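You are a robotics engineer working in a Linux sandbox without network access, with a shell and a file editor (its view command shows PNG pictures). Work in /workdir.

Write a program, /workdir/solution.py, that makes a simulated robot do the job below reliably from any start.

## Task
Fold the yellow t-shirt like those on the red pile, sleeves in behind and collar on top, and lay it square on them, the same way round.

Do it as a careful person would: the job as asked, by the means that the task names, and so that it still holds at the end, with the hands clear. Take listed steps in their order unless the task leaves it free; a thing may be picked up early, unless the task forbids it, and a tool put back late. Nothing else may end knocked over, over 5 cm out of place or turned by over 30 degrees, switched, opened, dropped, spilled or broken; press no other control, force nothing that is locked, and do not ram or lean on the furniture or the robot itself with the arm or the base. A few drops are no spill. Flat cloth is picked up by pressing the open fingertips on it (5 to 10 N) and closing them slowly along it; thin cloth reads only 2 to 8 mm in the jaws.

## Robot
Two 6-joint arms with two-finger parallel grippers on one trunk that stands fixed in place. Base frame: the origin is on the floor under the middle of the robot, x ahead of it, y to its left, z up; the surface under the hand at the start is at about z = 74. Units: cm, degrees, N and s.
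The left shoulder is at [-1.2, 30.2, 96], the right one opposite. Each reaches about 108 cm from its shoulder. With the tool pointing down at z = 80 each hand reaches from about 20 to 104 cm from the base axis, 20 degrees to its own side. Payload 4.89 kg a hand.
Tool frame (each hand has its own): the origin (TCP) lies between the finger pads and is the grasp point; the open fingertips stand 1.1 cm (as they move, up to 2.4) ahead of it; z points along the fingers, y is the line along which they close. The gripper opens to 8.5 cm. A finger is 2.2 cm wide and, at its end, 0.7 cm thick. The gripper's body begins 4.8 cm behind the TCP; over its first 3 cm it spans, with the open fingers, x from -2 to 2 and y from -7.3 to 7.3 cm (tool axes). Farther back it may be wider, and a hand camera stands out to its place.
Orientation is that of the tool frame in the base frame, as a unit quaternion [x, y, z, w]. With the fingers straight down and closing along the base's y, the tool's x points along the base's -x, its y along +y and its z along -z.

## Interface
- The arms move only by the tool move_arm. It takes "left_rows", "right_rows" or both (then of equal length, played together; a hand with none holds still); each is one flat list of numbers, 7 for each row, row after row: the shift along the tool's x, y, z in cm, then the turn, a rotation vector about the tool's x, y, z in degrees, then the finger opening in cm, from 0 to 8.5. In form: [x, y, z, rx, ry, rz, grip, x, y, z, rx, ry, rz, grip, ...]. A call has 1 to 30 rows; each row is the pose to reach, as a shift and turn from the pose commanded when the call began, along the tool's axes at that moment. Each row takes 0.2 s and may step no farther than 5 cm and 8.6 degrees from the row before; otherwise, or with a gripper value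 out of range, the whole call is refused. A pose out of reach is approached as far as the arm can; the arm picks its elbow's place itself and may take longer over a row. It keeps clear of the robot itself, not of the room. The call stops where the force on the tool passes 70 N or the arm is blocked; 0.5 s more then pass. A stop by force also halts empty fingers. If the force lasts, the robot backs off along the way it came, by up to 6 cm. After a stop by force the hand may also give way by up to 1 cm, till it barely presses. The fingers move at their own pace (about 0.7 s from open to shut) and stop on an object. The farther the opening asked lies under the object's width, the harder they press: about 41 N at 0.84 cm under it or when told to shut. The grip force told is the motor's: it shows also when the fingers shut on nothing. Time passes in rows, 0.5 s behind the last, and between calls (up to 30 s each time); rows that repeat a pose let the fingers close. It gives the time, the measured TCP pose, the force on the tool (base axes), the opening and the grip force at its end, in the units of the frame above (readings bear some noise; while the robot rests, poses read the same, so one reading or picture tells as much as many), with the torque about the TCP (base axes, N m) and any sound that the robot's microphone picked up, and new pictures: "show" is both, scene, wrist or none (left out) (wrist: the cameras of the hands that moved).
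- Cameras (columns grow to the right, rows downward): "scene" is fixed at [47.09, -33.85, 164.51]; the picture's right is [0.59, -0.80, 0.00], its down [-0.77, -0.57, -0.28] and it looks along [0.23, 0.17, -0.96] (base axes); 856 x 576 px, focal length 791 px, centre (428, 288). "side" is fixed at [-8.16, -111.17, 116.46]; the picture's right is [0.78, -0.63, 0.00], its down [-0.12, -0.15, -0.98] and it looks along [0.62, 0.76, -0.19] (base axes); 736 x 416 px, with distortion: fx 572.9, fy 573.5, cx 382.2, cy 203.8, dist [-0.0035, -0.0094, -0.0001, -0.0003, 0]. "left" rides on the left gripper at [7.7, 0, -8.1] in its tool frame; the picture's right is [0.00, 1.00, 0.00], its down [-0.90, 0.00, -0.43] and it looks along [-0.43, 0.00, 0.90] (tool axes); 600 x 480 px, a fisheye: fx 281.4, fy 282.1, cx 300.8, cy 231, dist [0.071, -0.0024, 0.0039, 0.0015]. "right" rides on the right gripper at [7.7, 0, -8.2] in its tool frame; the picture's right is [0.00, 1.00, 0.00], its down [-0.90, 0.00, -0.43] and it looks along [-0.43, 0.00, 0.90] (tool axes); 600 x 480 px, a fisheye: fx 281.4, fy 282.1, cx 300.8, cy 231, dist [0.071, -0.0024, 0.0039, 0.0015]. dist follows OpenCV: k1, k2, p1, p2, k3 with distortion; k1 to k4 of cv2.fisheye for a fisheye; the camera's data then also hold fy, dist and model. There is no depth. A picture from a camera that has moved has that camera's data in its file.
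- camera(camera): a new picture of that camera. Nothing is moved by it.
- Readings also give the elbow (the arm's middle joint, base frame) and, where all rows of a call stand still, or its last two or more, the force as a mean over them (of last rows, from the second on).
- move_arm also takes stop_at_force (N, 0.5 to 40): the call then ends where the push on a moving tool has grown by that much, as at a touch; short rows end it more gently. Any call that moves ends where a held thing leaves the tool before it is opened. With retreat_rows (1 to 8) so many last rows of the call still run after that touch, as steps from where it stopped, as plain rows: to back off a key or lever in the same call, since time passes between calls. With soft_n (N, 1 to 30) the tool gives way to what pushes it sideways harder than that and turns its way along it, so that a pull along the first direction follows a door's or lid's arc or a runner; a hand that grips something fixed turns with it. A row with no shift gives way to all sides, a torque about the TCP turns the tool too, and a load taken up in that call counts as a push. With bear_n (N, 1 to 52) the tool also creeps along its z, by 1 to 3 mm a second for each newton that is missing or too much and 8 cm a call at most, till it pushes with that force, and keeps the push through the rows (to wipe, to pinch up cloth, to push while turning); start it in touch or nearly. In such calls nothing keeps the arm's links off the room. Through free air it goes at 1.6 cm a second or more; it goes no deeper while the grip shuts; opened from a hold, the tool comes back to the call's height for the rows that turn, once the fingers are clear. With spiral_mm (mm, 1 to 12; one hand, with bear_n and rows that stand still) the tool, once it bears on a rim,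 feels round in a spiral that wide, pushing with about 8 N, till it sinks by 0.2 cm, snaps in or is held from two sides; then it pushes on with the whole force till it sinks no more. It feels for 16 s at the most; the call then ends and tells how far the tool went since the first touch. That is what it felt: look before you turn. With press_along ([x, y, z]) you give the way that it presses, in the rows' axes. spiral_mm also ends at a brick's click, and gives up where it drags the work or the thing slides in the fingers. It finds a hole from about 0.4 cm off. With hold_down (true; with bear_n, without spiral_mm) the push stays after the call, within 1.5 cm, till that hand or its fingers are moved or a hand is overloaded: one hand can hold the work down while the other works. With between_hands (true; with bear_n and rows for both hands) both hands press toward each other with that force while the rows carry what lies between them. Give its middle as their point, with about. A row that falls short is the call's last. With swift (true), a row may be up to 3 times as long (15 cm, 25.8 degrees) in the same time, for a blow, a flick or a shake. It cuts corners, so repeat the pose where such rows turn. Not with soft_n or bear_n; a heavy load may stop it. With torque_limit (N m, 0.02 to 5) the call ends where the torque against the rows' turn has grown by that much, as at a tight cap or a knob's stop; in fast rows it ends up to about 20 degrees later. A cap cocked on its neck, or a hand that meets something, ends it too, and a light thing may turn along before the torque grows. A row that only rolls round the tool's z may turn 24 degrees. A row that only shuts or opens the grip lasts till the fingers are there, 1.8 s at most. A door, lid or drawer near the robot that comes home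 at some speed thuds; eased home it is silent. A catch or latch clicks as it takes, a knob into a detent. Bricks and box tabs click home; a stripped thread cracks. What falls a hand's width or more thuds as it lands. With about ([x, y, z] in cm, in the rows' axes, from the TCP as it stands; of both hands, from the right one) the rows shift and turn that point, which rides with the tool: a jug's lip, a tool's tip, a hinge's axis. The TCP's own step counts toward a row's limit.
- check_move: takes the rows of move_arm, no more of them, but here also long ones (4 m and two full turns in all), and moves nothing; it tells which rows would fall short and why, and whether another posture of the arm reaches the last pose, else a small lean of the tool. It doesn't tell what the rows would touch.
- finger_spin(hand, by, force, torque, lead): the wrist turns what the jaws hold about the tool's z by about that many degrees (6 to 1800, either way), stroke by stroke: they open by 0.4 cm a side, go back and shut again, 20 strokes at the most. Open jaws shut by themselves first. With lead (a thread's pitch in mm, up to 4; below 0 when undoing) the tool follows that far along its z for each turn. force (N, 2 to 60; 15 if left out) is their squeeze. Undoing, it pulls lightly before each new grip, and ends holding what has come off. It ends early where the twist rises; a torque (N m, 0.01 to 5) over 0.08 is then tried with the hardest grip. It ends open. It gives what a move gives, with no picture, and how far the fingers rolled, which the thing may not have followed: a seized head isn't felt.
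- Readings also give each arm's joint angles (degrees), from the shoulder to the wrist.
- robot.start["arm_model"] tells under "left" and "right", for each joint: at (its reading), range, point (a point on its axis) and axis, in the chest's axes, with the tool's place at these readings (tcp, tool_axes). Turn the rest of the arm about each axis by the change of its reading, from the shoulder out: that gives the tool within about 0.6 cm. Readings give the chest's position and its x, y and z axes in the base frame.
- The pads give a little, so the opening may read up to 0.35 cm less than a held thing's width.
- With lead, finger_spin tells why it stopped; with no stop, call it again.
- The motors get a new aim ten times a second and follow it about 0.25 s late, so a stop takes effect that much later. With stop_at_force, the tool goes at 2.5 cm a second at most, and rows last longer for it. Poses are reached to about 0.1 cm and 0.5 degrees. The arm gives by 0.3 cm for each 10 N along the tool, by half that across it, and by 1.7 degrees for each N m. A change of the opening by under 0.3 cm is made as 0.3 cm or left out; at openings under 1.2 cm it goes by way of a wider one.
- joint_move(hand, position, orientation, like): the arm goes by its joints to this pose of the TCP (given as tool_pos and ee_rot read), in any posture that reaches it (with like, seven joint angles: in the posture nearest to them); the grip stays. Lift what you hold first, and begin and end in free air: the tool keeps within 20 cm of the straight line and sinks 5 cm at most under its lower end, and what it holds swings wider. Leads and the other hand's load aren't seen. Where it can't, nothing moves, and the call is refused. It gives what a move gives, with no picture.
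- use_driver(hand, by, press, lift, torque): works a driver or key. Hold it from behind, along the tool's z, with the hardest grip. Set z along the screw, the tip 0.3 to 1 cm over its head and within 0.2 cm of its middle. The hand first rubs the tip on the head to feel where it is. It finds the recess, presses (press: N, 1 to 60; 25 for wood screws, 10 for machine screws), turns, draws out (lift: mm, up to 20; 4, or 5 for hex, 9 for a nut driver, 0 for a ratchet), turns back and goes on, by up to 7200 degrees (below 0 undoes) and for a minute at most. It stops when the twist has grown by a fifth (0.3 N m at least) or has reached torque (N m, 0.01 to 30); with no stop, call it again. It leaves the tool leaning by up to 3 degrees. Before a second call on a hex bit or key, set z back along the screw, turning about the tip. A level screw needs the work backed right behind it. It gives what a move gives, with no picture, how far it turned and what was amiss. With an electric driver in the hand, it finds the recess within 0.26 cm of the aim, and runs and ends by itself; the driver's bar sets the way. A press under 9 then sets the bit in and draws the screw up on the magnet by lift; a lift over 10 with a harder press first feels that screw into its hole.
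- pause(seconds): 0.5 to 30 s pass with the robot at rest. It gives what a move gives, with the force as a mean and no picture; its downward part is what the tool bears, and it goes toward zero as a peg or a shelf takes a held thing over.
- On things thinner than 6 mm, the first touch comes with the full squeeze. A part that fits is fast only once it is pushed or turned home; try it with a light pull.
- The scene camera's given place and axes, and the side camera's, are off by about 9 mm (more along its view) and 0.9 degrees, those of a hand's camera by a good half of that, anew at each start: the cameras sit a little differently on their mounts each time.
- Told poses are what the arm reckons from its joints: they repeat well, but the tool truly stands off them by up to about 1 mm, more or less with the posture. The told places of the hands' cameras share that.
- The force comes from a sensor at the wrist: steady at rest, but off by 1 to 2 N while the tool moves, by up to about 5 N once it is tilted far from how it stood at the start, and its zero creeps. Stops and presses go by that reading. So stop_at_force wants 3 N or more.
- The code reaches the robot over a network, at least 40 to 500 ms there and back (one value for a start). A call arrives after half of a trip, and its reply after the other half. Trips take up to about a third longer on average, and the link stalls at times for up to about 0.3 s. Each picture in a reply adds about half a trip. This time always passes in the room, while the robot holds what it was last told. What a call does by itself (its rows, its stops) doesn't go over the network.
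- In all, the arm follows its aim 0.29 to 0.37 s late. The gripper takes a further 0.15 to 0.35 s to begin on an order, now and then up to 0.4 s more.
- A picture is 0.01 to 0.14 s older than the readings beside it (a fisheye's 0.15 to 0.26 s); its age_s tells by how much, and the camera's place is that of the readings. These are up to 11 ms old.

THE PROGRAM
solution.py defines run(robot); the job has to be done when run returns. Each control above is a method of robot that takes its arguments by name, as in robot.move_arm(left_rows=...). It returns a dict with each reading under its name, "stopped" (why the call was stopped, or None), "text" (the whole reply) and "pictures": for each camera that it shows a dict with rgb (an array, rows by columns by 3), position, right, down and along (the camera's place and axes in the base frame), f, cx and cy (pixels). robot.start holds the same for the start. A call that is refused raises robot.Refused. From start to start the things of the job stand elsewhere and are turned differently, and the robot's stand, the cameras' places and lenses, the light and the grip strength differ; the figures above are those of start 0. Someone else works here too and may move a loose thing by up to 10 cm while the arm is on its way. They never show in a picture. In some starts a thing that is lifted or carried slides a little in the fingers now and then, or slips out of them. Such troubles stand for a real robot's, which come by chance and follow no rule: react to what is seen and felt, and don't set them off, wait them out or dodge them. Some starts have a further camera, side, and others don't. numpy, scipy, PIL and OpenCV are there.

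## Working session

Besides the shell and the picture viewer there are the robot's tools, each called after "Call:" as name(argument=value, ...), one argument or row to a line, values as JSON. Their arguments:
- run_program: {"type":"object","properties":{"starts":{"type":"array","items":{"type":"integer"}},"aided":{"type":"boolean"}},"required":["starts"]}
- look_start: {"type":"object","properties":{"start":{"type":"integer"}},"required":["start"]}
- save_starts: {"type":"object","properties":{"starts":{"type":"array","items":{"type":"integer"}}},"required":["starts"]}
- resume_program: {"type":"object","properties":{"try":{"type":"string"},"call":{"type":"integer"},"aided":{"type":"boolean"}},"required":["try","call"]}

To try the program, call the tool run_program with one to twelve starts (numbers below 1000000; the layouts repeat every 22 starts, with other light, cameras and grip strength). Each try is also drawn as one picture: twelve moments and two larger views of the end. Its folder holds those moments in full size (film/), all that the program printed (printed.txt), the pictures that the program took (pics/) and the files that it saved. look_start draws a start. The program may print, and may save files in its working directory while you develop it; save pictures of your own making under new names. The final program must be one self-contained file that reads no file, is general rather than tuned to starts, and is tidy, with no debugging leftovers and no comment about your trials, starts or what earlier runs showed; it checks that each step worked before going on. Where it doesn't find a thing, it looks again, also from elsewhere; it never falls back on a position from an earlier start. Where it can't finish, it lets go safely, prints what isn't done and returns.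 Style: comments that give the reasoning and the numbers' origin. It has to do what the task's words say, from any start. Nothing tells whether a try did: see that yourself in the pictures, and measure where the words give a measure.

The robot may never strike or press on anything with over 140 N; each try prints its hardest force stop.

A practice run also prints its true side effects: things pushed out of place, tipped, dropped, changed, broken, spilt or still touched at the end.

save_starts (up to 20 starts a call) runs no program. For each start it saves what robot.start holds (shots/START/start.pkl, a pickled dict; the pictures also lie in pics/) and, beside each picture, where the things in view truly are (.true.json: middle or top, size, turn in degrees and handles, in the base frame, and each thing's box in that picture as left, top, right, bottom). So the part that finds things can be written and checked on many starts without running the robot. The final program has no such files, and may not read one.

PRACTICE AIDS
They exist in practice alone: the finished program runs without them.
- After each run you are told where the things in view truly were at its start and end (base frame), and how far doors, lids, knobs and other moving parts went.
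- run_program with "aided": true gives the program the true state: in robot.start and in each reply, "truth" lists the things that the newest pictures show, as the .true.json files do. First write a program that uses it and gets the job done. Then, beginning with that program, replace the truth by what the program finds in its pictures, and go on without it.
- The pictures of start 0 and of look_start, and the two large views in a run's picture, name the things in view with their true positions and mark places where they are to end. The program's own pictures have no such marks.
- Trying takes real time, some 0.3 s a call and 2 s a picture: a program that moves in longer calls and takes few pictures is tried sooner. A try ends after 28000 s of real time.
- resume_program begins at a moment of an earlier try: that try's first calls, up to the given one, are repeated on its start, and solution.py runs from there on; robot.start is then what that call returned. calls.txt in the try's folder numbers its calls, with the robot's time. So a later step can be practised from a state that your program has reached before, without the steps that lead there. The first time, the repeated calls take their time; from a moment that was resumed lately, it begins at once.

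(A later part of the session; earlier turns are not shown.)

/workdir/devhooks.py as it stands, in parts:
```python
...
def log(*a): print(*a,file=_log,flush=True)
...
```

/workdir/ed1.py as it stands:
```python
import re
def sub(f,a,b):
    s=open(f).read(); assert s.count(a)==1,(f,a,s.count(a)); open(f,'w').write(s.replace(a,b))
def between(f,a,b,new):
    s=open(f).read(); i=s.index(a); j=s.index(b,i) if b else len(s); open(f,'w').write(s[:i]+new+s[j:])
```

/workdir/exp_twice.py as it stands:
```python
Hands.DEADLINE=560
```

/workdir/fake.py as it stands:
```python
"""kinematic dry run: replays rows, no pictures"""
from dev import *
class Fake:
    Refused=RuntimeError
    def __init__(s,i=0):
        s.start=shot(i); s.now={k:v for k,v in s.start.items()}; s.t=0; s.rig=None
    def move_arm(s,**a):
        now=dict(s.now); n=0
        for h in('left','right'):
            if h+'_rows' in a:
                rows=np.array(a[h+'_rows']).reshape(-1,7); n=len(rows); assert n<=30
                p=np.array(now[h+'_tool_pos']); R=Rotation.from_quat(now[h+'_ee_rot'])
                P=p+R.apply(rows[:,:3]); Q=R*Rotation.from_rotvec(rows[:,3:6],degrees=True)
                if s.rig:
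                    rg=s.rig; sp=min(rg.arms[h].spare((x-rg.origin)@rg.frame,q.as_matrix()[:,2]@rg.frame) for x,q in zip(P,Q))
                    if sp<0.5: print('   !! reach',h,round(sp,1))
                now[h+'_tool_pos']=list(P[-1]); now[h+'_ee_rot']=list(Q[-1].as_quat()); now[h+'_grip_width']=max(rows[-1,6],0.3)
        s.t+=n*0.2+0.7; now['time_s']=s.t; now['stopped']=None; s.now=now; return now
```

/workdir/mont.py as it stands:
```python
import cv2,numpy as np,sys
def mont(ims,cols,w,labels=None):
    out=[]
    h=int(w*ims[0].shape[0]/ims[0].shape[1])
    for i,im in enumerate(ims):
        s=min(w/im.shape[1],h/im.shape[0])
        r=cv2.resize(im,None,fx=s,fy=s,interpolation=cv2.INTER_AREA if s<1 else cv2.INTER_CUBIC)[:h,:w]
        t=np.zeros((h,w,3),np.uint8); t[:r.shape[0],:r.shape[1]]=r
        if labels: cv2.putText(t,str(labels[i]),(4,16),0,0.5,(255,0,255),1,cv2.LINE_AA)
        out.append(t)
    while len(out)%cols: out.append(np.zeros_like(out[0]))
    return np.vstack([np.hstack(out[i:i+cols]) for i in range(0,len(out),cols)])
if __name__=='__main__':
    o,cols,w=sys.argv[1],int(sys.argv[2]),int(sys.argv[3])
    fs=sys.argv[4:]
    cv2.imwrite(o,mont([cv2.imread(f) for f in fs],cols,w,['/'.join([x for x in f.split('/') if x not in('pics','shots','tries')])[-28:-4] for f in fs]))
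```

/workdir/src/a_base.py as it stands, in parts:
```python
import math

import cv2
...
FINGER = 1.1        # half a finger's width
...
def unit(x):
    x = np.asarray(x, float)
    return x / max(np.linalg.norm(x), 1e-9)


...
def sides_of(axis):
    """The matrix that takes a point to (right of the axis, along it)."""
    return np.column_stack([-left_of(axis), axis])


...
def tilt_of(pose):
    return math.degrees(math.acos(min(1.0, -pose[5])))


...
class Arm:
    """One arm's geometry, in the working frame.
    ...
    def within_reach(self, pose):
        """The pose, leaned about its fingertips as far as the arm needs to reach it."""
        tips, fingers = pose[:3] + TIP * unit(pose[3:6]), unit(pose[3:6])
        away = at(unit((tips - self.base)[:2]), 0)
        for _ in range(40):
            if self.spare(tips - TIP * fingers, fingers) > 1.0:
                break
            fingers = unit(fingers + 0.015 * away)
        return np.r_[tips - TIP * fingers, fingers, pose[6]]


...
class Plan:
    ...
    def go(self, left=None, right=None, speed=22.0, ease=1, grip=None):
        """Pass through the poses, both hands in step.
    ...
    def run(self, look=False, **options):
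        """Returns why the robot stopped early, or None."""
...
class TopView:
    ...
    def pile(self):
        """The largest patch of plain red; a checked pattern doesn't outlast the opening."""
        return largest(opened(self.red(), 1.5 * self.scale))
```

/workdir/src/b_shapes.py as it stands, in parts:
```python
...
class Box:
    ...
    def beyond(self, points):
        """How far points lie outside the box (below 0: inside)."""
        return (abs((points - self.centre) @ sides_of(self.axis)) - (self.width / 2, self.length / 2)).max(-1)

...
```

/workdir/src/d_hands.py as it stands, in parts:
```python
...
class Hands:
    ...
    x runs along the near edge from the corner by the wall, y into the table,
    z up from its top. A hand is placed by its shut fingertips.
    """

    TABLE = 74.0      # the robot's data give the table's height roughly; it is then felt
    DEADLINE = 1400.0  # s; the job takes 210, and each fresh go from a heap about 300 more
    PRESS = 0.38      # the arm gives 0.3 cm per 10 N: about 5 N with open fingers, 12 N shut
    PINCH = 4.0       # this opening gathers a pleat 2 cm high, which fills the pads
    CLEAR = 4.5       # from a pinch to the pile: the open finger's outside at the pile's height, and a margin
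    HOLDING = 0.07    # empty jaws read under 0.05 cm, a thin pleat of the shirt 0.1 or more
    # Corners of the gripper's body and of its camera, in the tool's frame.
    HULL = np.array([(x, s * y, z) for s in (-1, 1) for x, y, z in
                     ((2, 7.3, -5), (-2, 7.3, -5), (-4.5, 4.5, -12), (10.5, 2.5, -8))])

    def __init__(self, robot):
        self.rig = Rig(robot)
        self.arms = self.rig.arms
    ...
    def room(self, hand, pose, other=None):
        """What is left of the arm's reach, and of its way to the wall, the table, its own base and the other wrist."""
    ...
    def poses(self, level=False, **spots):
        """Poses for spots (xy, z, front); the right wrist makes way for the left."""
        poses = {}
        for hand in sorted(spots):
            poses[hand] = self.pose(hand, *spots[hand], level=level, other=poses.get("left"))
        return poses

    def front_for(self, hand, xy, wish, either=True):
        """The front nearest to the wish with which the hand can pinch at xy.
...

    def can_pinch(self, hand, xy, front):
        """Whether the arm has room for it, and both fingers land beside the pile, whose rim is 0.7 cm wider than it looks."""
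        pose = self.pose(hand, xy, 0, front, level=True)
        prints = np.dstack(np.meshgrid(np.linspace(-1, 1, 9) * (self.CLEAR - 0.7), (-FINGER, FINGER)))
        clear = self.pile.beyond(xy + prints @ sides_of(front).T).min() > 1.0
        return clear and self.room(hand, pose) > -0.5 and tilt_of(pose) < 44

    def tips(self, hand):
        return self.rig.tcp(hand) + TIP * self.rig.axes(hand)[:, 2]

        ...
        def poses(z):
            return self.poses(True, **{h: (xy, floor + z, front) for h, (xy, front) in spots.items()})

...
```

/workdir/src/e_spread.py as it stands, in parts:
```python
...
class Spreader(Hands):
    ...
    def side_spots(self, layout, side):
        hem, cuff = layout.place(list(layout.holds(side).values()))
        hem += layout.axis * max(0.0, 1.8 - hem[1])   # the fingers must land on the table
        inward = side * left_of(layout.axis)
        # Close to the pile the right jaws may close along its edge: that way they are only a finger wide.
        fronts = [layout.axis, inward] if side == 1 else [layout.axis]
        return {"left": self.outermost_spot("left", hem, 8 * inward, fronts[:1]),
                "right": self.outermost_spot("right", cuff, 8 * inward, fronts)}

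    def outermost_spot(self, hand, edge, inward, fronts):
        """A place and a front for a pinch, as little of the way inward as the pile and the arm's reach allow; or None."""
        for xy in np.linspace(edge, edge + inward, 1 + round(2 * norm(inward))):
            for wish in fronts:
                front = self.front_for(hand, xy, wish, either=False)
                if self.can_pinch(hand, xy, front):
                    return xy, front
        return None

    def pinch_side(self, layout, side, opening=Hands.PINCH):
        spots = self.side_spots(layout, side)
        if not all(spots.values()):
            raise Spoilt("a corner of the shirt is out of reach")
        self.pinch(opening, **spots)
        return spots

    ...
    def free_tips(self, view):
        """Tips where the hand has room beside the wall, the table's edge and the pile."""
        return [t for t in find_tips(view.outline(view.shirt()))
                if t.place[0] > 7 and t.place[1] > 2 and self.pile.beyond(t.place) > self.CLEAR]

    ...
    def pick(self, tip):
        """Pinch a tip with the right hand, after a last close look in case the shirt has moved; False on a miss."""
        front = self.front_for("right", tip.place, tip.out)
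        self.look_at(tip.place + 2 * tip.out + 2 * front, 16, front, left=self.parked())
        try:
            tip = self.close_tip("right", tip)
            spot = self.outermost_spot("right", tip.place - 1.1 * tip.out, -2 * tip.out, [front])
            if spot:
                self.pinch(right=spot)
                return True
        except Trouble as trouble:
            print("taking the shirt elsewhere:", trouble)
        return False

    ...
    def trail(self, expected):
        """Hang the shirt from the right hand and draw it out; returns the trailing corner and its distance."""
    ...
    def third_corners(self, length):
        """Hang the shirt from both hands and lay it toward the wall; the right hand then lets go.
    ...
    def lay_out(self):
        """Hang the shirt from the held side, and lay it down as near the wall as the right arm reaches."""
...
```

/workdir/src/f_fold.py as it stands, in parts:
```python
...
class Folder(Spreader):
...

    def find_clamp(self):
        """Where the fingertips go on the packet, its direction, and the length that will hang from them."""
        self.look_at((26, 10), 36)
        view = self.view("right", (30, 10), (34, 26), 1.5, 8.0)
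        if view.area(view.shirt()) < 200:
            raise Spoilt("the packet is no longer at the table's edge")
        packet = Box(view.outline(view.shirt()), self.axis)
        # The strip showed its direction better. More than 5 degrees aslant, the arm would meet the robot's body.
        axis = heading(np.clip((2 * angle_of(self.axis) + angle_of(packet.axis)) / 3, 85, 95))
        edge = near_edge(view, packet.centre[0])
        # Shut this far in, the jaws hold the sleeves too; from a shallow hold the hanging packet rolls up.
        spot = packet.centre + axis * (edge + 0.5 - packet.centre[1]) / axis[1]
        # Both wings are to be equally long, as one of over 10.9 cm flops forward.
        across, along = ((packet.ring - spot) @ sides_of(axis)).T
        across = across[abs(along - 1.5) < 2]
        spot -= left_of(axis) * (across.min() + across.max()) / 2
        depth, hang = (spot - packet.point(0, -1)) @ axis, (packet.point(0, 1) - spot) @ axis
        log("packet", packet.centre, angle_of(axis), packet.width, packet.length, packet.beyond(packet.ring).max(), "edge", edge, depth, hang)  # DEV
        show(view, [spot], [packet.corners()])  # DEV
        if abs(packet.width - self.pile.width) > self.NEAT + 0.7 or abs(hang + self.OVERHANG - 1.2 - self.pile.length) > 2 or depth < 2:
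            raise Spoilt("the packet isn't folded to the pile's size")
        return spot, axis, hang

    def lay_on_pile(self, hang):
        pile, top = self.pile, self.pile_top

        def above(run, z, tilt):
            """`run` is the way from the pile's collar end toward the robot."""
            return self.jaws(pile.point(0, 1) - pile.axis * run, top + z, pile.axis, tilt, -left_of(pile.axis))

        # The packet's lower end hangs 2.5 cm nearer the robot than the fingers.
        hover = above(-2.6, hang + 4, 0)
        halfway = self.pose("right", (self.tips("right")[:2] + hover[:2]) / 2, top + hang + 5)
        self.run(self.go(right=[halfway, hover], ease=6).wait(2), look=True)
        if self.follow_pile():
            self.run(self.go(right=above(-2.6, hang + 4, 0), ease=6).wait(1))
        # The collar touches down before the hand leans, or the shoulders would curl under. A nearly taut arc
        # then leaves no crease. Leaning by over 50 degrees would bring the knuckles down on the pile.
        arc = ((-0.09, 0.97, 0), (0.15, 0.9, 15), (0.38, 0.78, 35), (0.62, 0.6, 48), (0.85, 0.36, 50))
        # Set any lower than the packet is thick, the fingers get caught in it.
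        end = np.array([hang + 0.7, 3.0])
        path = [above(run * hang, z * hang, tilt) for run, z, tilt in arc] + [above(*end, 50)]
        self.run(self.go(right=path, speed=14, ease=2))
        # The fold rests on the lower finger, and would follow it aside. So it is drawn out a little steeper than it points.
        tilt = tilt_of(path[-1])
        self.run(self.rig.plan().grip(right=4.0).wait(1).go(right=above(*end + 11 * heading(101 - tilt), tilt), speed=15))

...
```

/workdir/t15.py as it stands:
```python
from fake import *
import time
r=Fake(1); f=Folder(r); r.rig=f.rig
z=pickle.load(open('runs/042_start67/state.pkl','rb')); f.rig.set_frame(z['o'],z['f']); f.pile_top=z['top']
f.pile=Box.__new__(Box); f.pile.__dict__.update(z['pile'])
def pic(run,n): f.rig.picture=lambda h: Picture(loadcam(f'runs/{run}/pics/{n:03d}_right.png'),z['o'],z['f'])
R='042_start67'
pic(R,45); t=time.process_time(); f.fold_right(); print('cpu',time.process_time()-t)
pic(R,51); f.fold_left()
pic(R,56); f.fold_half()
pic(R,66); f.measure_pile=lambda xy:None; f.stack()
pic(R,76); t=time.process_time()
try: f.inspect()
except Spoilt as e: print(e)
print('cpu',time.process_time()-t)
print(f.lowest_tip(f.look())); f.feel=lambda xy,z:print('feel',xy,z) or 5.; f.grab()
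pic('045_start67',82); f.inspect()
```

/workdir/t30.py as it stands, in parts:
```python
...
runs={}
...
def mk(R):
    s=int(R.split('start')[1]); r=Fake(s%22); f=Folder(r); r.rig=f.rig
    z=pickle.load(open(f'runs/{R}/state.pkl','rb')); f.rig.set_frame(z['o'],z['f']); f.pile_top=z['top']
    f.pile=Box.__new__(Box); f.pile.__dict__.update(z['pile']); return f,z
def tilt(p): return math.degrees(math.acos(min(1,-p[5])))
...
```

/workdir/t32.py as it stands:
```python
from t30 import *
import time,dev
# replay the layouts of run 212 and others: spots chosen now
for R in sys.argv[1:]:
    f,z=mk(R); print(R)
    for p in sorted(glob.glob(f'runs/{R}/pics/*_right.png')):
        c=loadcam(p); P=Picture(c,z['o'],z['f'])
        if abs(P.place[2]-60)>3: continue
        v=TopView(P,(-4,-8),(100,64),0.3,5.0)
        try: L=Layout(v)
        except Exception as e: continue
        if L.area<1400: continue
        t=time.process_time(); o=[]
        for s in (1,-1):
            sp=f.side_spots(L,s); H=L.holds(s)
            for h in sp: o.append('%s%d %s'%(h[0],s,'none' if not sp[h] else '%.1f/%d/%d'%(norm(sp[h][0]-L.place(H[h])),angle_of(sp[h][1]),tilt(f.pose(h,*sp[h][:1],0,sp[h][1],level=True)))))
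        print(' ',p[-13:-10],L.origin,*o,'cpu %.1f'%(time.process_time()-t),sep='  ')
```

```bash
cd /workdir && cat > e.py <<'E'
from ed1 import sub, between
H='src/d_hands.py'; S='src/e_spread.py'; A='src/a_base.py'
between(S,"        # Close to the pile the right jaws may","    def outermost_spot",'''        fronts, along_sleeve = [layout.axis], inward
        if side == 1:
            # Close to the pile the jaws may close along one of its edges: that way they are only a finger wide.
            fronts += [way * np.sign(way @ (layout.axis + inward)) for way in sides_of(self.pile.axis).T[::-1]]
            along_sleeve = unit(inward + layout.axis / 2)
        return {"left": self.outermost_spot("left", hem, 8 * inward, fronts[:1]),
                "right": self.outermost_spot("right", cuff, 8 * along_sleeve, fronts)}

''')
between(H,"    def can_pinch(","    def tips(",'''    def can_pinch(self, hand, xy, front):
        """Whether the arm has room, and both fingers land beside the pile, whose rim is 0.7 cm wider than it looks."""
        pose = self.pose(hand, xy, 0, front, level=True)
        prints = np.dstack(np.meshgrid(np.linspace(-self.SPAN, self.SPAN, 9), (-FINGER, FINGER)))
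        clear = self.pile.beyond(xy + prints @ sides_of(front).T).min() > 1.0
        return clear and self.room(hand, pose) > -0.5 and tilt_of(pose) < 44

''')
between(H,"    CLEAR = 4.5 ","    HOLDING",'''    SPAN = 3.3        # from a pinch to the open finger's outside, at the pile's height
''')
sub(S,"self.pile.beyond(t.place) > self.CLEAR]","self.pile.beyond(t.place) > self.SPAN + 1]")
E
python3 e.py; grep -n CLEAR src/*.py; python3 t32.py 067_start212 067_start219 067_start211  2>&1 | grep -v "^follow"; python3 t15.py | tail -30
```

```text
067_start212
   046  [34.74  4.  ]  l1 0.0/95/17  r1 0.5/111/0  l-1 0.0/95/8  r-1 1.0/145/42  cpu 0.4
   055  [34.82  4.39]  l1 0.0/93/14  r1 0.5/111/0  l-1 0.0/93/5  r-1 0.0/133/42  cpu 0.3
   062  [35.35  4.81]  l1 0.0/95/24  r1 0.0/111/0  l-1 0.0/95/5  r-1 0.0/135/42  cpu 0.3
   069  [35.17  3.31]  l1 0.0/94/21  r1 0.5/111/0  l-1 0.0/94/5  r-1 0.0/134/39  cpu 0.2
   076  [35.48  3.9 ]  l1 0.0/96/21  r1 0.0/111/0  l-1 0.0/96/5  r-1 0.0/136/42  cpu 0.2
   080  [35.53  3.83]  l1 0.0/96/21  r1 0.5/111/0  l-1 0.0/96/5  r-1 0.0/136/42  cpu 0.3
   087  [36.43  4.06]  l1 0.0/97/21  r1 0.0/111/0  l-1 0.0/97/5  r-1 0.0/137/39  cpu 0.3
   094  [36.04  0.27]  l1 0.0/97/21  r1 0.0/97/0  l-1 0.0/97/5  r-1 1.0/137/42  cpu 0.6
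   101  [32.37  5.48]  l1 0.0/93/26  r1 1.5/111/0  l-1 0.0/93/26  r-1 3.0/143/42  cpu 1.2
   105  [31.69  5.37]  l1 0.0/92/29  r1 1.5/111/0  l-1 0.0/102/14  r-1 3.5/142/42  cpu 1.4
   108  [31.67  5.43]  l1 0.0/92/29  r1 1.5/111/0  l-1 0.0/102/14  r-1 3.5/142/42  cpu 1.4
   118  [31.22  5.44]  l1 0.0/91/29  r1 1.5/111/0  l-1 0.0/101/17  r-1 3.5/141/42  cpu 1.4
   126  [30.68  5.39]  l1 0.0/90/29  r1 1.5/111/0  l-1 0.0/100/21  r-1 3.0/140/42  cpu 1.3
067_start219
   046  [29.24  3.56]  l1 0.0/91/5  r1 0.0/102/0  l-1 0.0/111/29  r-1 0.0/141/26  cpu 0.3
   055  [27.32  3.07]  l1 0.0/88/0  r1 4.5/-167/0  l-1 0.0/118/36  r-1 0.0/138/26  cpu 0.5
067_start211
   046  [26.85  2.77]  l1 0.0/88/0  r1 0.0/88/0  l-1 0.0/128/29  r-1 0.0/138/36  cpu 0.3
   68.5 [ 30.   -48.    34.     0.    -0.    -1.   -14.28] [ 45.    15.    30.    -0.     0.    -1.   -31.89]
   70.6 [ 30.   -48.    34.     0.    -0.    -1.   -14.28] [ 26.    10.    36.    -0.     0.    -1.   -49.11]
packet [33.97  6.67] 86.67522392207623 18.834978436132413 21.33088681746333 0.8549322851741756 edge -0.09999999999999742 4.3693221388062256 16.937014266739986
   77.1 [ 30.   -48.    34.     0.    -0.    -1.   -14.28] [33.44  0.41  2.7   0.06  0.95 -0.29 28.48]
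   78.0 [ 30.   -48.    34.     0.    -0.    -1.   -14.28] [33.44  0.41  2.7   0.06  0.95 -0.29 28.48]
   83.1 [ 30.   -48.    34.     0.    -0.    -1.   -14.28] [34.38 16.47 22.02  0.    0.   -1.   47.03]
   89.8 [ 30.   -48.    34.     0.    -0.    -1.   -14.28] [ 76.47  31.57  24.74   0.     0.    -1.   -76.58]
follow [453.84 446.19] [-0.5 -1. ]
   93.3 [ 30.   -48.    34.     0.    -0.    -1.   -14.28] [ 79.09  11.5    6.8   -0.03   0.21  -0.98 -64.42]
   95.2 [ 30.   -48.    34.     0.    -0.    -1.   -14.28] [ 79.11  11.31  17.8   -0.02   0.17  -0.98 -64.95]
   98.7 [ 30.   -48.    34.     0.    -0.    -1.   -14.28] [78.29 20.59 29.8   0.    0.   -1.   10.02]
final [-1.54 -0.72 -0.35  2.12] -2.246546301818995 1.8024864942345928 2.6094929560789666 3.5
final [-1.54 -0.72 -0.35  2.12] -2.2 1.8 {'its size': 2.2, 'its extent': 2.5, 'its edges': 2.1, 'its place': 2.3, 'a part that sticks out': 1.3, 'its corners': 4.1, 'creases': 29.9, 'a hidden front': 22.6, 'its collar': 3.5}
the shirt is on the pile, but not neat, for its corners and creases and a hidden front and its collar
cpu 0.3102342069999997
   102.0 [ 36.  -34.   26.    0.   -0.   -1.   -2.7] [ 35.    26.    50.     0.     0.    -1.   -34.16]
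follow [52.4  27.94] [ 0.  -0.5]
   104.9 [ 36.  -34.   26.    0.   -0.   -1.   -2.7] [70.79 22.1  34.08  0.    0.   -1.   -0.07]
   106.8 [ 36.  -34.   26.    0.   -0.   -1.   -2.7] [86.79 22.1  34.08  0.    0.   -1.   20.62]
tips [(array([70.84, 33.07, -1.  ]), 90)]
<dev.Tip object at 0x7f34a038af90>
   110.5 [ 36.  -34.   26.    0.   -0.   -1.   -2.7] [ 35.    26.    50.     0.     0.    -1.   -34.16]
follow [52.4  27.94] [ 0.  -0.5]
   113.8 [ 36.  -34.   26.    0.   -0.   -1.   -2.7] [78.4  22.8  34.    0.    0.   -1.    9.65]
feel [78.4 16.8] 5.800038410524474
   117.1 [ 36.  -34.   26.    0.   -0.   -1.   -2.7] [78.4  16.8   4.62  0.    0.   -1.   11.18]
   119.8 [ 36.  -34.   26.    0.   -0.   -1.   -2.7] [78.4  16.8  40.    0.    0.   -1.   11.18]
   121.5 [ 36.  -34.   26.    0.   -0.   -1.   -2.7] [78.29 20.59 29.8   0.    0.   -1.   10.02]
final [-1.65 -0.18  1.44 -0.02] -1.8104524496281869 1.444783382890808 -2.8520879641236405 2.5
final [-1.65 -0.18  1.44 -0.02] -1.8 1.4 {'its size': 1.8, 'its extent': 2.1, 'its edges': 1.7, 'its place': 2.0, 'a part that sticks out': 0.7, 'its corners': 2.3, 'creases': 0.9, 'a hidden front': 5.7, 'its collar': 2.5}
```

```bash
cd /workdir && cat > e.py <<'E'
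from ed1 import sub, between
H='src/d_hands.py'; S='src/e_spread.py'; A='src/a_base.py'
between(S,"        fronts, along_sleeve = ","    def pinch_side",'''        ways, fronts = [inward], [layout.axis]
        if side == 1:
            # Close to the pile the pinch may also move up the sleeve, and the jaws may close
            # along one of the pile's edges: that way they are only a finger wide.
            ways += [unit(inward + layout.axis / 2)]
            fronts += [edge * np.sign(edge @ (layout.axis + inward)) for edge in sides_of(self.pile.axis).T[::-1]]
        return {"left": self.outermost_spot("left", hem, ways[:1], fronts[:1]),
                "right": self.outermost_spot("right", cuff, ways, fronts)}

    def outermost_spot(self, hand, edge, ways, fronts, most=8.0):
        """A place and a front for a pinch, as little inward as the pile and the arm's reach allow; or None."""
        for inset, way, wish in itertools.product(np.arange(0, most, 0.5), ways, fronts):
            xy = edge + inset * way
            front = self.front_for(hand, xy, wish, either=False)
            if self.can_pinch(hand, xy, front):
                return xy, front
        return None

''')
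sub(S,'-2 * tip.out, [front])','[-tip.out], [front], 2.5)')
sub(A,"import math\n","import itertools\nimport math\n")
E
python3 e.py; python3 t32.py 067_start212 067_start219 2>&1 | grep -v "^follow"; python3 t15.py | tail -3; cat t18.py t24.py
```

```text
067_start212
   046  [34.74  4.  ]  l1 0.0/95/17  r1 0.5/111/0  l-1 0.0/95/8  r-1 1.0/145/42  cpu 0.6
   055  [34.82  4.39]  l1 0.0/93/14  r1 0.5/111/0  l-1 0.0/93/5  r-1 0.0/133/42  cpu 0.4
   062  [35.35  4.81]  l1 0.0/95/24  r1 0.0/111/0  l-1 0.0/95/5  r-1 0.0/135/42  cpu 0.3
   069  [35.17  3.31]  l1 0.0/94/21  r1 0.5/111/0  l-1 0.0/94/5  r-1 0.0/134/39  cpu 0.4
   076  [35.48  3.9 ]  l1 0.0/96/21  r1 0.0/111/0  l-1 0.0/96/5  r-1 0.0/136/42  cpu 0.3
   080  [35.53  3.83]  l1 0.0/96/21  r1 0.5/111/0  l-1 0.0/96/5  r-1 0.0/136/42  cpu 0.3
   087  [36.43  4.06]  l1 0.0/97/21  r1 0.0/111/0  l-1 0.0/97/5  r-1 0.0/137/39  cpu 0.3
   094  [36.04  0.27]  l1 0.0/97/21  r1 0.0/97/0  l-1 0.0/97/5  r-1 1.0/137/42  cpu 0.6
   101  [32.37  5.48]  l1 0.0/93/26  r1 1.5/111/0  l-1 0.0/93/26  r-1 3.0/143/42  cpu 1.3
   105  [31.69  5.37]  l1 0.0/92/29  r1 1.5/111/0  l-1 0.0/102/14  r-1 3.5/142/42  cpu 1.5
   108  [31.67  5.43]  l1 0.0/92/29  r1 1.5/111/0  l-1 0.0/102/14  r-1 3.5/142/42  cpu 1.5
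   118  [31.22  5.44]  l1 0.0/91/29  r1 1.5/111/0  l-1 0.0/101/17  r-1 3.5/141/42  cpu 1.4
   126  [30.68  5.39]  l1 0.0/90/29  r1 1.5/111/0  l-1 0.0/100/21  r-1 3.0/140/42  cpu 1.3
067_start219
   046  [29.24  3.56]  l1 0.0/91/5  r1 0.0/102/0  l-1 0.0/111/29  r-1 0.0/141/26  cpu 0.2
   055  [27.32  3.07]  l1 0.0/88/0  r1 3.5/-167/0  l-1 0.0/118/36  r-1 0.0/138/26  cpu 0.6
   121.5 [ 36.  -34.   26.    0.   -0.   -1.   -2.7] [78.29 20.59 29.8   0.    0.   -1.   10.02]
final [-1.65 -0.18  1.44 -0.02] -1.8104524496281869 1.444783382890808 -2.8520879641236405 2.5
final [-1.65 -0.18  1.44 -0.02] -1.8 1.4 {'its size': 1.8, 'its extent': 2.1, 'its edges': 1.7, 'its place': 2.0, 'a part that sticks out': 0.7, 'its corners': 2.3, 'creases': 0.9, 'a hidden front': 5.7, 'its collar': 2.5}
from t17 import *
R='048_start101'; f,z=setup(R)
cur={'left':'051','right':'058'}
f.rig.picture=lambda h: Picture(loadcam(f'runs/{R}/pics/{cur[h]}_{h}.png'),z['o'],z['f'])
f.lowest_tip=lambda v:Tip(np.array([21,16.]),heading(180),90)
f.close_tip=lambda h,t:t
f.look(); f.take_from_heap(None); f.lay_out()
from t17 import *
import dev
seen={}
for R in sorted(os.listdir('runs')):
    if not os.path.exists(f'runs/{R}/state.pkl'): continue
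    n=int(R.split('start')[1])%22
    try:
        z=pickle.load(open(f'runs/{R}/state.pkl','rb'))
        if z['pile'] and 'width' in z['pile']: seen[n]=R
    except Exception as e: pass
dev.note=lambda *a:None
for n,R in sorted(seen.items()):
    r=Fake(n); f=Folder(r); r.rig=f.rig
    z=pickle.load(open(f'runs/{R}/state.pkl','rb')); f.rig.set_frame(z['o'],z['f']); f.pile_top=z['top']
    f.pile=Box.__new__(Box); f.pile.__dict__.update(z['pile'])
    print(n,R,f.rig.right.base.round(1),end=' ')
    dev.log=lambda *a:print(*a,end=' ')
    f.rig.grip={'left':0,'right':0}
    f.release=lambda *a:None
    try:
        f.run(f.go(**f.poses(left=((30,8),1),right=((40,42),1))))
        f.lay_out()
        print('tilt',round(math.degrees(math.acos(-f.rig.pose('right')[5]))),f.tips('right').round(1))
    except Exception as e: print('EXC',e)
```

```bash
cd /workdir && cat > t33.py <<'E'
from t30 import *
import dev
dev.note=lambda *a:None; dev.log=lambda *a:None
M=[]
orig=Arm.within_reach
def wr(s,p):
    q=orig(s,p); M.append((math.degrees(math.acos(min(1,unit(p[3:6])@q[3:6]))),s.name,np.round(p[:3]),round(tilt(q)))); return q
Arm.within_reach=wr
for L in sorted(runs):
    f,z=mk(runs[L]); f.release=lambda *a,**k:None; f.rig.grip={'left':0,'right':0}
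    f.run(f.go(**f.poses(left=((48,8),1),right=((52,42),1)))); M.clear()
    f.lay_out(); a=max(M,key=lambda m:m[0]); M.clear()
    f.run(f.go(**f.poses(left=((15,6),1),right=((9,39),1)))); M.clear()
    f.lay_out(); b=max(M,key=lambda m:m[0]); M.clear()
    f.run(f.go(**f.poses(left=((26,11),1),right=((53,54),15)))); M.clear()
    f.view=lambda *a:1/0
    try: f.third_corners(54)
    except ZeroDivisionError: pass
    c=max(M,key=lambda m:m[0]); M.clear()
    f.run(f.go(**f.poses(right=((22,20),1)))); M.clear()
    try: f.trail(54.7)
    except ZeroDivisionError: pass
    d=max(M,key=lambda m:m[0]); M.clear()
    print(L,*['%.0f %s %s %d'%x for x in (a,b,c,d)],sep=' | ')
E
python3 t33.py
```

```text
0 | 0 right [22. 43. 15.] 4 | 0 left [18.  6.  9.] 7 | 0 right [38. 53. 32.] 12 | 0 left [20. -5. 19.] 8
1 | 0 left [48.  8.  6.] 7 | 0 left [39.  9. 41.] 31 | 0 left [26. 10.  4.] 9 | 0 left [20. -5. 19.] 8
2 | 0 left [31.  8. 15.] 6 | 0 left [17.  6.  7.] 9 | 0 left [35.  1. 35.] 8 | 0 left [31. -9. 30.] 0
3 | 0 left [47.  7. 17.] 12 | 0 right [18. 38. 13.] 13 | 0 right [49. 54. 20.] 1 | 0 right [30. 16. 59.] 10
4 | 0 right [16. 42. 10.] 11 | 0 right [34. 38. 33.] 2 | 0 left [36.  0. 43.] 14 | 0 right [28.  9. 64.] 14
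5 | 0 left [48. 11. 31.] 29 | 0 left [16.  6.  4.] 9 | 0 left [26. 10.  4.] 9 | 0 left [ 36. -33.  28.] 0
6 | 0 right [58. 44. 58.] 13 | 0 left [24.  6. 20.] 6 | 0 left [27. 10.  6.] 5 | 0 left [18. -3. 18.] 8
7 | 0 left [48.  7.  8.] 10 | 0 right [39. 39. 40.] 4 | 0 right [46. 53. 39.] 14 | 0 left [21. -8. 20.] 7
8 | 0 left [56. 11. 40.] 42 | 0 left [26.  6. 22.] 8 | 0 right [31. 45. 22.] 13 | 0 left [ 33. -28.  26.] 1
9 | 0 left [32.  7. 15.] 16 | 0 right [39. 39. 40.] 10 | 0 left [28.  8.  9.] 15 | 0 left [17. -1. 17.] 9
10 | 0 left [48.  8.  4.] 6 | 0 left [37.  8. 39.] 25 | 0 right [46. 53. 39.] 14 | 0 left [31. -9. 30.] 0
11 | 0 left [55. 11. 39.] 39 | 0 left [37.  8. 39.] 26 | 0 left [31.  5. 16.] 2 | 0 left [31. -9. 30.] 0
12 | 0 left [47.  7. 30.] 23 | 0 left [21.  6. 14.] 7 | 0 right [35. 39. 26.] 6 | 0 left [20. -5. 19.] 8
13 | 0 left [48. 10. 47.] 43 | 0 left [20.  6. 12.] 7 | 0 right [43. 27. 35.] 1 | 0 left [20. -5. 19.] 8
14 | 0 right [69. 42. 57.] 16 | 0 left [27.  6. 25.] 19 | 0 left [17.  1. 18.] 9 | 0 left [31. -9. 30.] 1
15 | 0 left [48.  8.  6.] 10 | 0 left [31.  7. 31.] 14 | 0 left [34.  1. 27.] 2 | 0 left [31. -9. 30.] 0
16 | 0 left [48. 10. 47.] 43 | 0 left [48. 11. 31.] 27 | 0 left [26.  1. 28.] 4 | 0 right [26.  5. 65.] 15
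17 | 0 left [50. 10. 47.] 42 | 0 left [16.  6.  4.] 9 | 0 right [38. 53. 32.] 10 | 0 left [17.  0. 17.] 9
18 | 0 left [58. 10. 45.] 48 | 0 left [27.  6. 25.] 9 | 0 right [51. 54. 19.] 1 | 0 left [31. -9. 30.] 0
19 | 0 left [48.  7.  8.] 19 | 0 left [47.  8. 46.] 50 | 0 left [33.  0. 38.] 18 | 0 right [45. 40. 28.] 0
20 | 0 left [47.  9. 45.] 37 | 0 left [17.  6.  7.] 9 | 0 left [36.  0. 43.] 14 | 0 left [31. -9. 30.] 0
21 | 0 right [53. 39. 40.] 4 | 0 right [62. 45. 49.] 2 | 0 right [31. 45. 22.] 13 | 0 right [26.  5. 65.] 15
```

```bash
cd /workdir && python3 - <<'E'
import glob,re,numpy as np
for R in sorted(glob.glob('runs/06[67]_*')):
    pk=None;w=None;pile=None;st=None
    for l in open(R+'/log.txt'):
        n=lambda s:[float(x) for x in re.findall(r'-?\d+\.?\d*(?:e-?\d+)?',s)]
        if l.startswith('packet'): pk=n(l)
        if l.startswith('pile'): pile=n(l)
        if l.startswith('strip'): st=n(l)
        if l.startswith('widths'): w=n(l)
        if l.startswith('final'):
            f=n(l); print(R[5:],'pile v %.0f L %.1f'%(pile[2],pile[5]),'strip L %.1f'%st[4],'hang %.1f depth %.1f edge %.1f'%(pk[-1],pk[-2],pk[-3]),'w %.1f %.1f'%tuple(w),'| side %.1f along %.1f dW %.1f dL %.1f turn %.1f collar %.1f'%((f[1]-f[0])/2,(f[3]-f[2])/2,f[4],f[5],f[6],f[7]))
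E
```

```text
066_start176 pile v 19 L 23.0 strip L 47.1 hang 14.4 depth 4.3 edge 1.2 w -0.5 -2.4 | side -0.4 along 3.2 dW -3.6 dL -1.5 turn -7.7 collar -2.0
066_start177 pile v 17 L 22.9 strip L 47.8 hang 17.5 depth 4.0 edge -0.4 w 0.0 -0.6 | side 0.8 along -0.8 dW -0.5 dL 0.2 turn -0.9 collar -0.2
066_start181 pile v 16 L 23.0 strip L 47.4 hang 16.9 depth 4.2 edge 0.5 w 1.0 -0.0 | side -0.2 along -0.1 dW -0.6 dL 1.2 turn 1.3 collar 1.0
066_start181 pile v 16 L 23.0 strip L 47.0 hang 16.2 depth 4.5 edge 0.4 w 0.3 -0.0 | side 0.4 along 1.1 dW -0.2 dL 0.0 turn -4.1 collar -0.5
066_start183 pile v 23 L 23.0 strip L 47.5 hang 17.9 depth 3.8 edge -1.3 w 0.7 0.6 | side 0.7 along -0.3 dW -1.0 dL 0.3 turn -2.1 collar -0.2
066_start184 pile v 33 L 23.0 strip L 47.8 hang 17.0 depth 4.2 edge 0.5 w 0.3 -0.6 | side 0.2 along 0.9 dW -2.8 dL 0.9 turn -0.5 collar 1.0
066_start184 pile v 33 L 23.1 strip L 47.5 hang 17.0 depth 4.2 edge 0.6 w 0.2 -0.5 | side -0.2 along 0.1 dW -1.3 dL 0.9 turn -0.8 collar -1.0
066_start186 pile v 25 L 22.9 strip L 47.5 hang 16.9 depth 4.2 edge 0.3 w -0.4 -0.9 | side 0.5 along 0.1 dW -2.2 dL 0.8 turn 0.0 collar 0.2
066_start189 pile v 28 L 23.0 strip L 47.6 hang 17.5 depth 4.3 edge 0.1 w -1.1 -1.7 | side -0.4 along -1.1 dW -1.0 dL 0.3 turn -1.8 collar -2.8
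066_start197 pile v 33 L 23.0 strip L 47.3 hang 14.8 depth 3.7 edge 1.4 w -0.1 -1.3 | side 0.5 along 2.8 dW -1.8 dL -1.9 turn -13.4 collar 0.8
066_start197 pile v 33 L 23.0 strip L 47.5 hang 14.8 depth 4.1 edge 1.4 w -0.6 -0.9 | side -0.5 along 2.0 dW -1.8 dL -1.0 turn 4.9 collar 1.2
067_start198 pile v 18 L 22.9 strip L 48.2 hang 18.1 depth 4.4 edge -0.1 w 0.1 -0.9 | side 0.2 along -1.1 dW -1.0 dL 0.0 turn -3.1 collar 1.5
067_start200 pile v 32 L 23.1 strip L 47.8 hang 17.3 depth 4.3 edge 0.1 w 1.0 -0.1 | side 1.0 along 1.5 dW -1.2 dL 2.5 turn -0.4 collar 1.5
067_start200 pile v 32 L 23.1 strip L 47.9 hang 18.6 depth 4.1 edge 0.1 w 0.8 0.2 | side 0.5 along 0.2 dW -1.0 dL 1.0 turn 0.7 collar 1.2
067_start203 pile v 16 L 22.9 strip L 46.1 hang 18.6 depth 4.0 edge -0.1 w 0.5 0.2 | side 0.8 along -0.4 dW 0.8 dL 0.8 turn -2.0 collar 0.8
067_start206 pile v 32 L 23.0 strip L 47.9 hang 18.3 depth 4.3 edge 0.0 w 1.5 0.1 | side -0.5 along 0.1 dW -1.3 dL 0.6 turn 0.4 collar -0.2
067_start209 pile v 21 L 23.1 strip L 47.4 hang 17.4 depth 4.3 edge 0.1 w 1.4 0.7 | side 0.1 along 1.6 dW -1.0 dL 0.3 turn 6.0 collar -1.2
067_start211 pile v 28 L 22.9 strip L 47.3 hang 17.6 depth 4.2 edge 0.1 w 0.2 -0.2 | side 0.7 along 0.0 dW -1.1 dL 0.8 turn -0.1 collar 0.2
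067_start219 pile v 30 L 22.9 strip L 47.5 hang 17.7 depth 4.5 edge -0.5 w 0.0 -1.4 | side 0.1 along 0.8 dW -2.0 dL 0.8 turn 2.3 collar 1.5
```

```bash
cd /workdir && cat > e.py <<'E'
from ed1 import sub, between
F='src/f_fold.py'; A='src/a_base.py'
sub(F,'''        # Set any lower than the packet is thick, the fingers get caught in it.
        end = np.array([hang + 0.7, 3.0])
''','''        # A short packet stretches as it hangs, so the end is only half set by its own length.
        # Set any lower than the packet is thick, the fingers get caught in it.
        end = np.array([(hang + self.proper_hang()) / 2 + 0.6, 3.0])
''')
sub(F,"abs(hang + self.OVERHANG - 1.2 - self.pile.length) > 2","abs(hang - self.proper_hang()) > 2")
sub(F,'''    def find_clamp(self):''','''    def proper_hang(self):
        """From the jaws to the collar, if all is as planned; the packet is folded to the pile's full length, rims included."""
        return self.pile.length + 1.2 - self.OVERHANG

    def find_clamp(self):''')
sub(A,'''"""The pose, leaned about its fingertips as far as the arm needs to reach it."""''','''"""The pose, leaned about its fingertips as far as the arm needs to reach it, but by 7 degrees at most."""''')
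sub(A,"for _ in range(40):\n            if self.spare","for _ in range(8):\n            if self.spare")
E
python3 e.py; python3 t15.py | grep -c . ; python3 t18.py | tail -3; python3 t24.py | grep -v "^ " | cut -c1-150; sh mk.sh exp_twice.py
```

```text
62
   60.1 [59.   12.   42.82  0.25  0.7  -0.67 22.18] [70.   44.   54.12 -0.02  0.1  -0.99  4.62]
   65.6 [ 14.     6.3    2.73  -0.19   0.08  -0.98 -13.49] [  5.2   41.     3.    -0.35   0.29  -0.89 -41.39]
   67.3 [ 14.     6.3   11.56  -0.19   0.08  -0.98 -14.38] [  5.2   41.    12.15  -0.39   0.32  -0.87 -48.65]
0 067_start198 [ 83.9 -22.8  22. ] shift [ 0. -0.  0.] 8.956831971421169 13.157812418059297 tilt 27 [ 5.2 41.   3. ]
1 066_start177 [ 84.8 -23.3  22. ] shift [ 0. -0.  0.] 13.778257632430925 19.250767466716837 tilt 30 [ 5.2 41.   3.1]
2 067_start200 [ 89.5 -23.   22. ] shift [ 0.5  -0.17  0.  ] 9.262592337374008 10.942587229324376 tilt 39 [ 5.7 40.8  3.2]
3 034_start25 [ 84.7 -23.4  22.1] shift [ 0. -0.  0.] 7.79029490016946 7.9822423791936075 tilt 30 [ 5.2 41.   3. ]
4 042_start70 [ 84.6 -22.6  21.9] shift [ 0. -0.  0.] 14.660532199889404 17.48493814881224 tilt 27 [ 5.2 41.   3. ]
5 067_start203 [ 83.4 -22.9  22. ] shift [ 0. -0.  0.] 12.036741886365657 17.52560142883819 tilt 24 [ 5.2 41.   2.9]
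6 061_start160 [ 85.6 -22.   22.1] shift [ 0. -0.  0.] 9.032708556210595 9.747077035314623 tilt 27 [ 5.2 41.   3. ]
7 066_start183 [ 85. -24.  22.] shift [ 0. -0.  0.] 11.652703268788969 14.481909691415336 tilt 30 [ 5.2 41.   3.1]
8 067_start206 [ 84.4 -23.3  22. ] shift [ 0. -0.  0.] 17.12611751663732 17.108253240064297 tilt 27 [ 5.2 41.   3. ]
9 051_start119 [ 87.4 -28.2  22. ] shift [ 2.  -0.7  0. ] 16.564718000496544 18.066029634028446 tilt 39 [ 7.2 40.3  3.2]
10 066_start186 [ 84.8 -23.1  22. ] shift [ 0. -0.  0.] 9.650159691762894 12.565459956736095 tilt 30 [ 5.2 41.   3. ]
11 067_start209 [ 84.3 -23.6  21.9] shift [ 0. -0.  0.] 21.81884809074416 24.324694712884693 tilt 27 [ 5.2 41.   3. ]
12 048_start100 [ 79.7 -22.9  22. ] shift [ 0. -0.  0.] 11.636329585588783 11.241034163906942 tilt 21 [ 5.2 41.   2.9]
13 067_start211 [ 84.8 -23.5  22. ] shift [ 0. -0.  0.] 5.586581526140865 7.846311746891661 tilt 30 [ 5.2 41.   3.1]
14 067_start212 [ 90.5 -27.7  22. ] shift [ 4.  -1.4  0. ] -0.08747326039562786 2.511625101733001 tilt 39 [ 9.2 39.6  3.2]
15 048_start103 [ 79.7 -22.2  22. ] shift [ 0. -0.  0.] 16.12351022167629 17.339750057415074 tilt 18 [ 5.2 41.   2.8]
16 049_start104 [ 83.4 -23.5  22.1] shift [ 0. -0.  0.] 7.537461246840197 12.507864649712802 tilt 27 [ 5.2 41.   3. ]
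17 049_start105 [ 84.2 -22.2  22. ] shift [ 0. -0.  0.] 10.172735078620661 15.43043833294713 tilt 27 [ 5.2 41.   3. ]
18 049_start106 [ 84.  -23.5  22. ] shift [ 0. -0.  0.] 12.753130722770031 12.820779072213092 tilt 27 [ 5.2 41.   3. ]
19 053_start151 [ 89.8 -28.7  22. ] shift [ 4.  -1.4  0. ] 8.294071662877748 7.209266911755776 tilt 39 [ 9.2 39.6  3.2]
20 061_start174 [ 90.1 -23.5  22. ] shift [ 1.   -0.35  0.  ] 6.902607292028257 7.8244071541059945 tilt 39 [ 6.2 40.7  3.2]
21 067_start219 [ 83.7 -23.8  22. ] shift [ 0. -0.  0.] 2.283400939687681 5.35489251551077 tilt 27 [ 5.2 41.   3. ]
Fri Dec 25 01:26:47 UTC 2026
```

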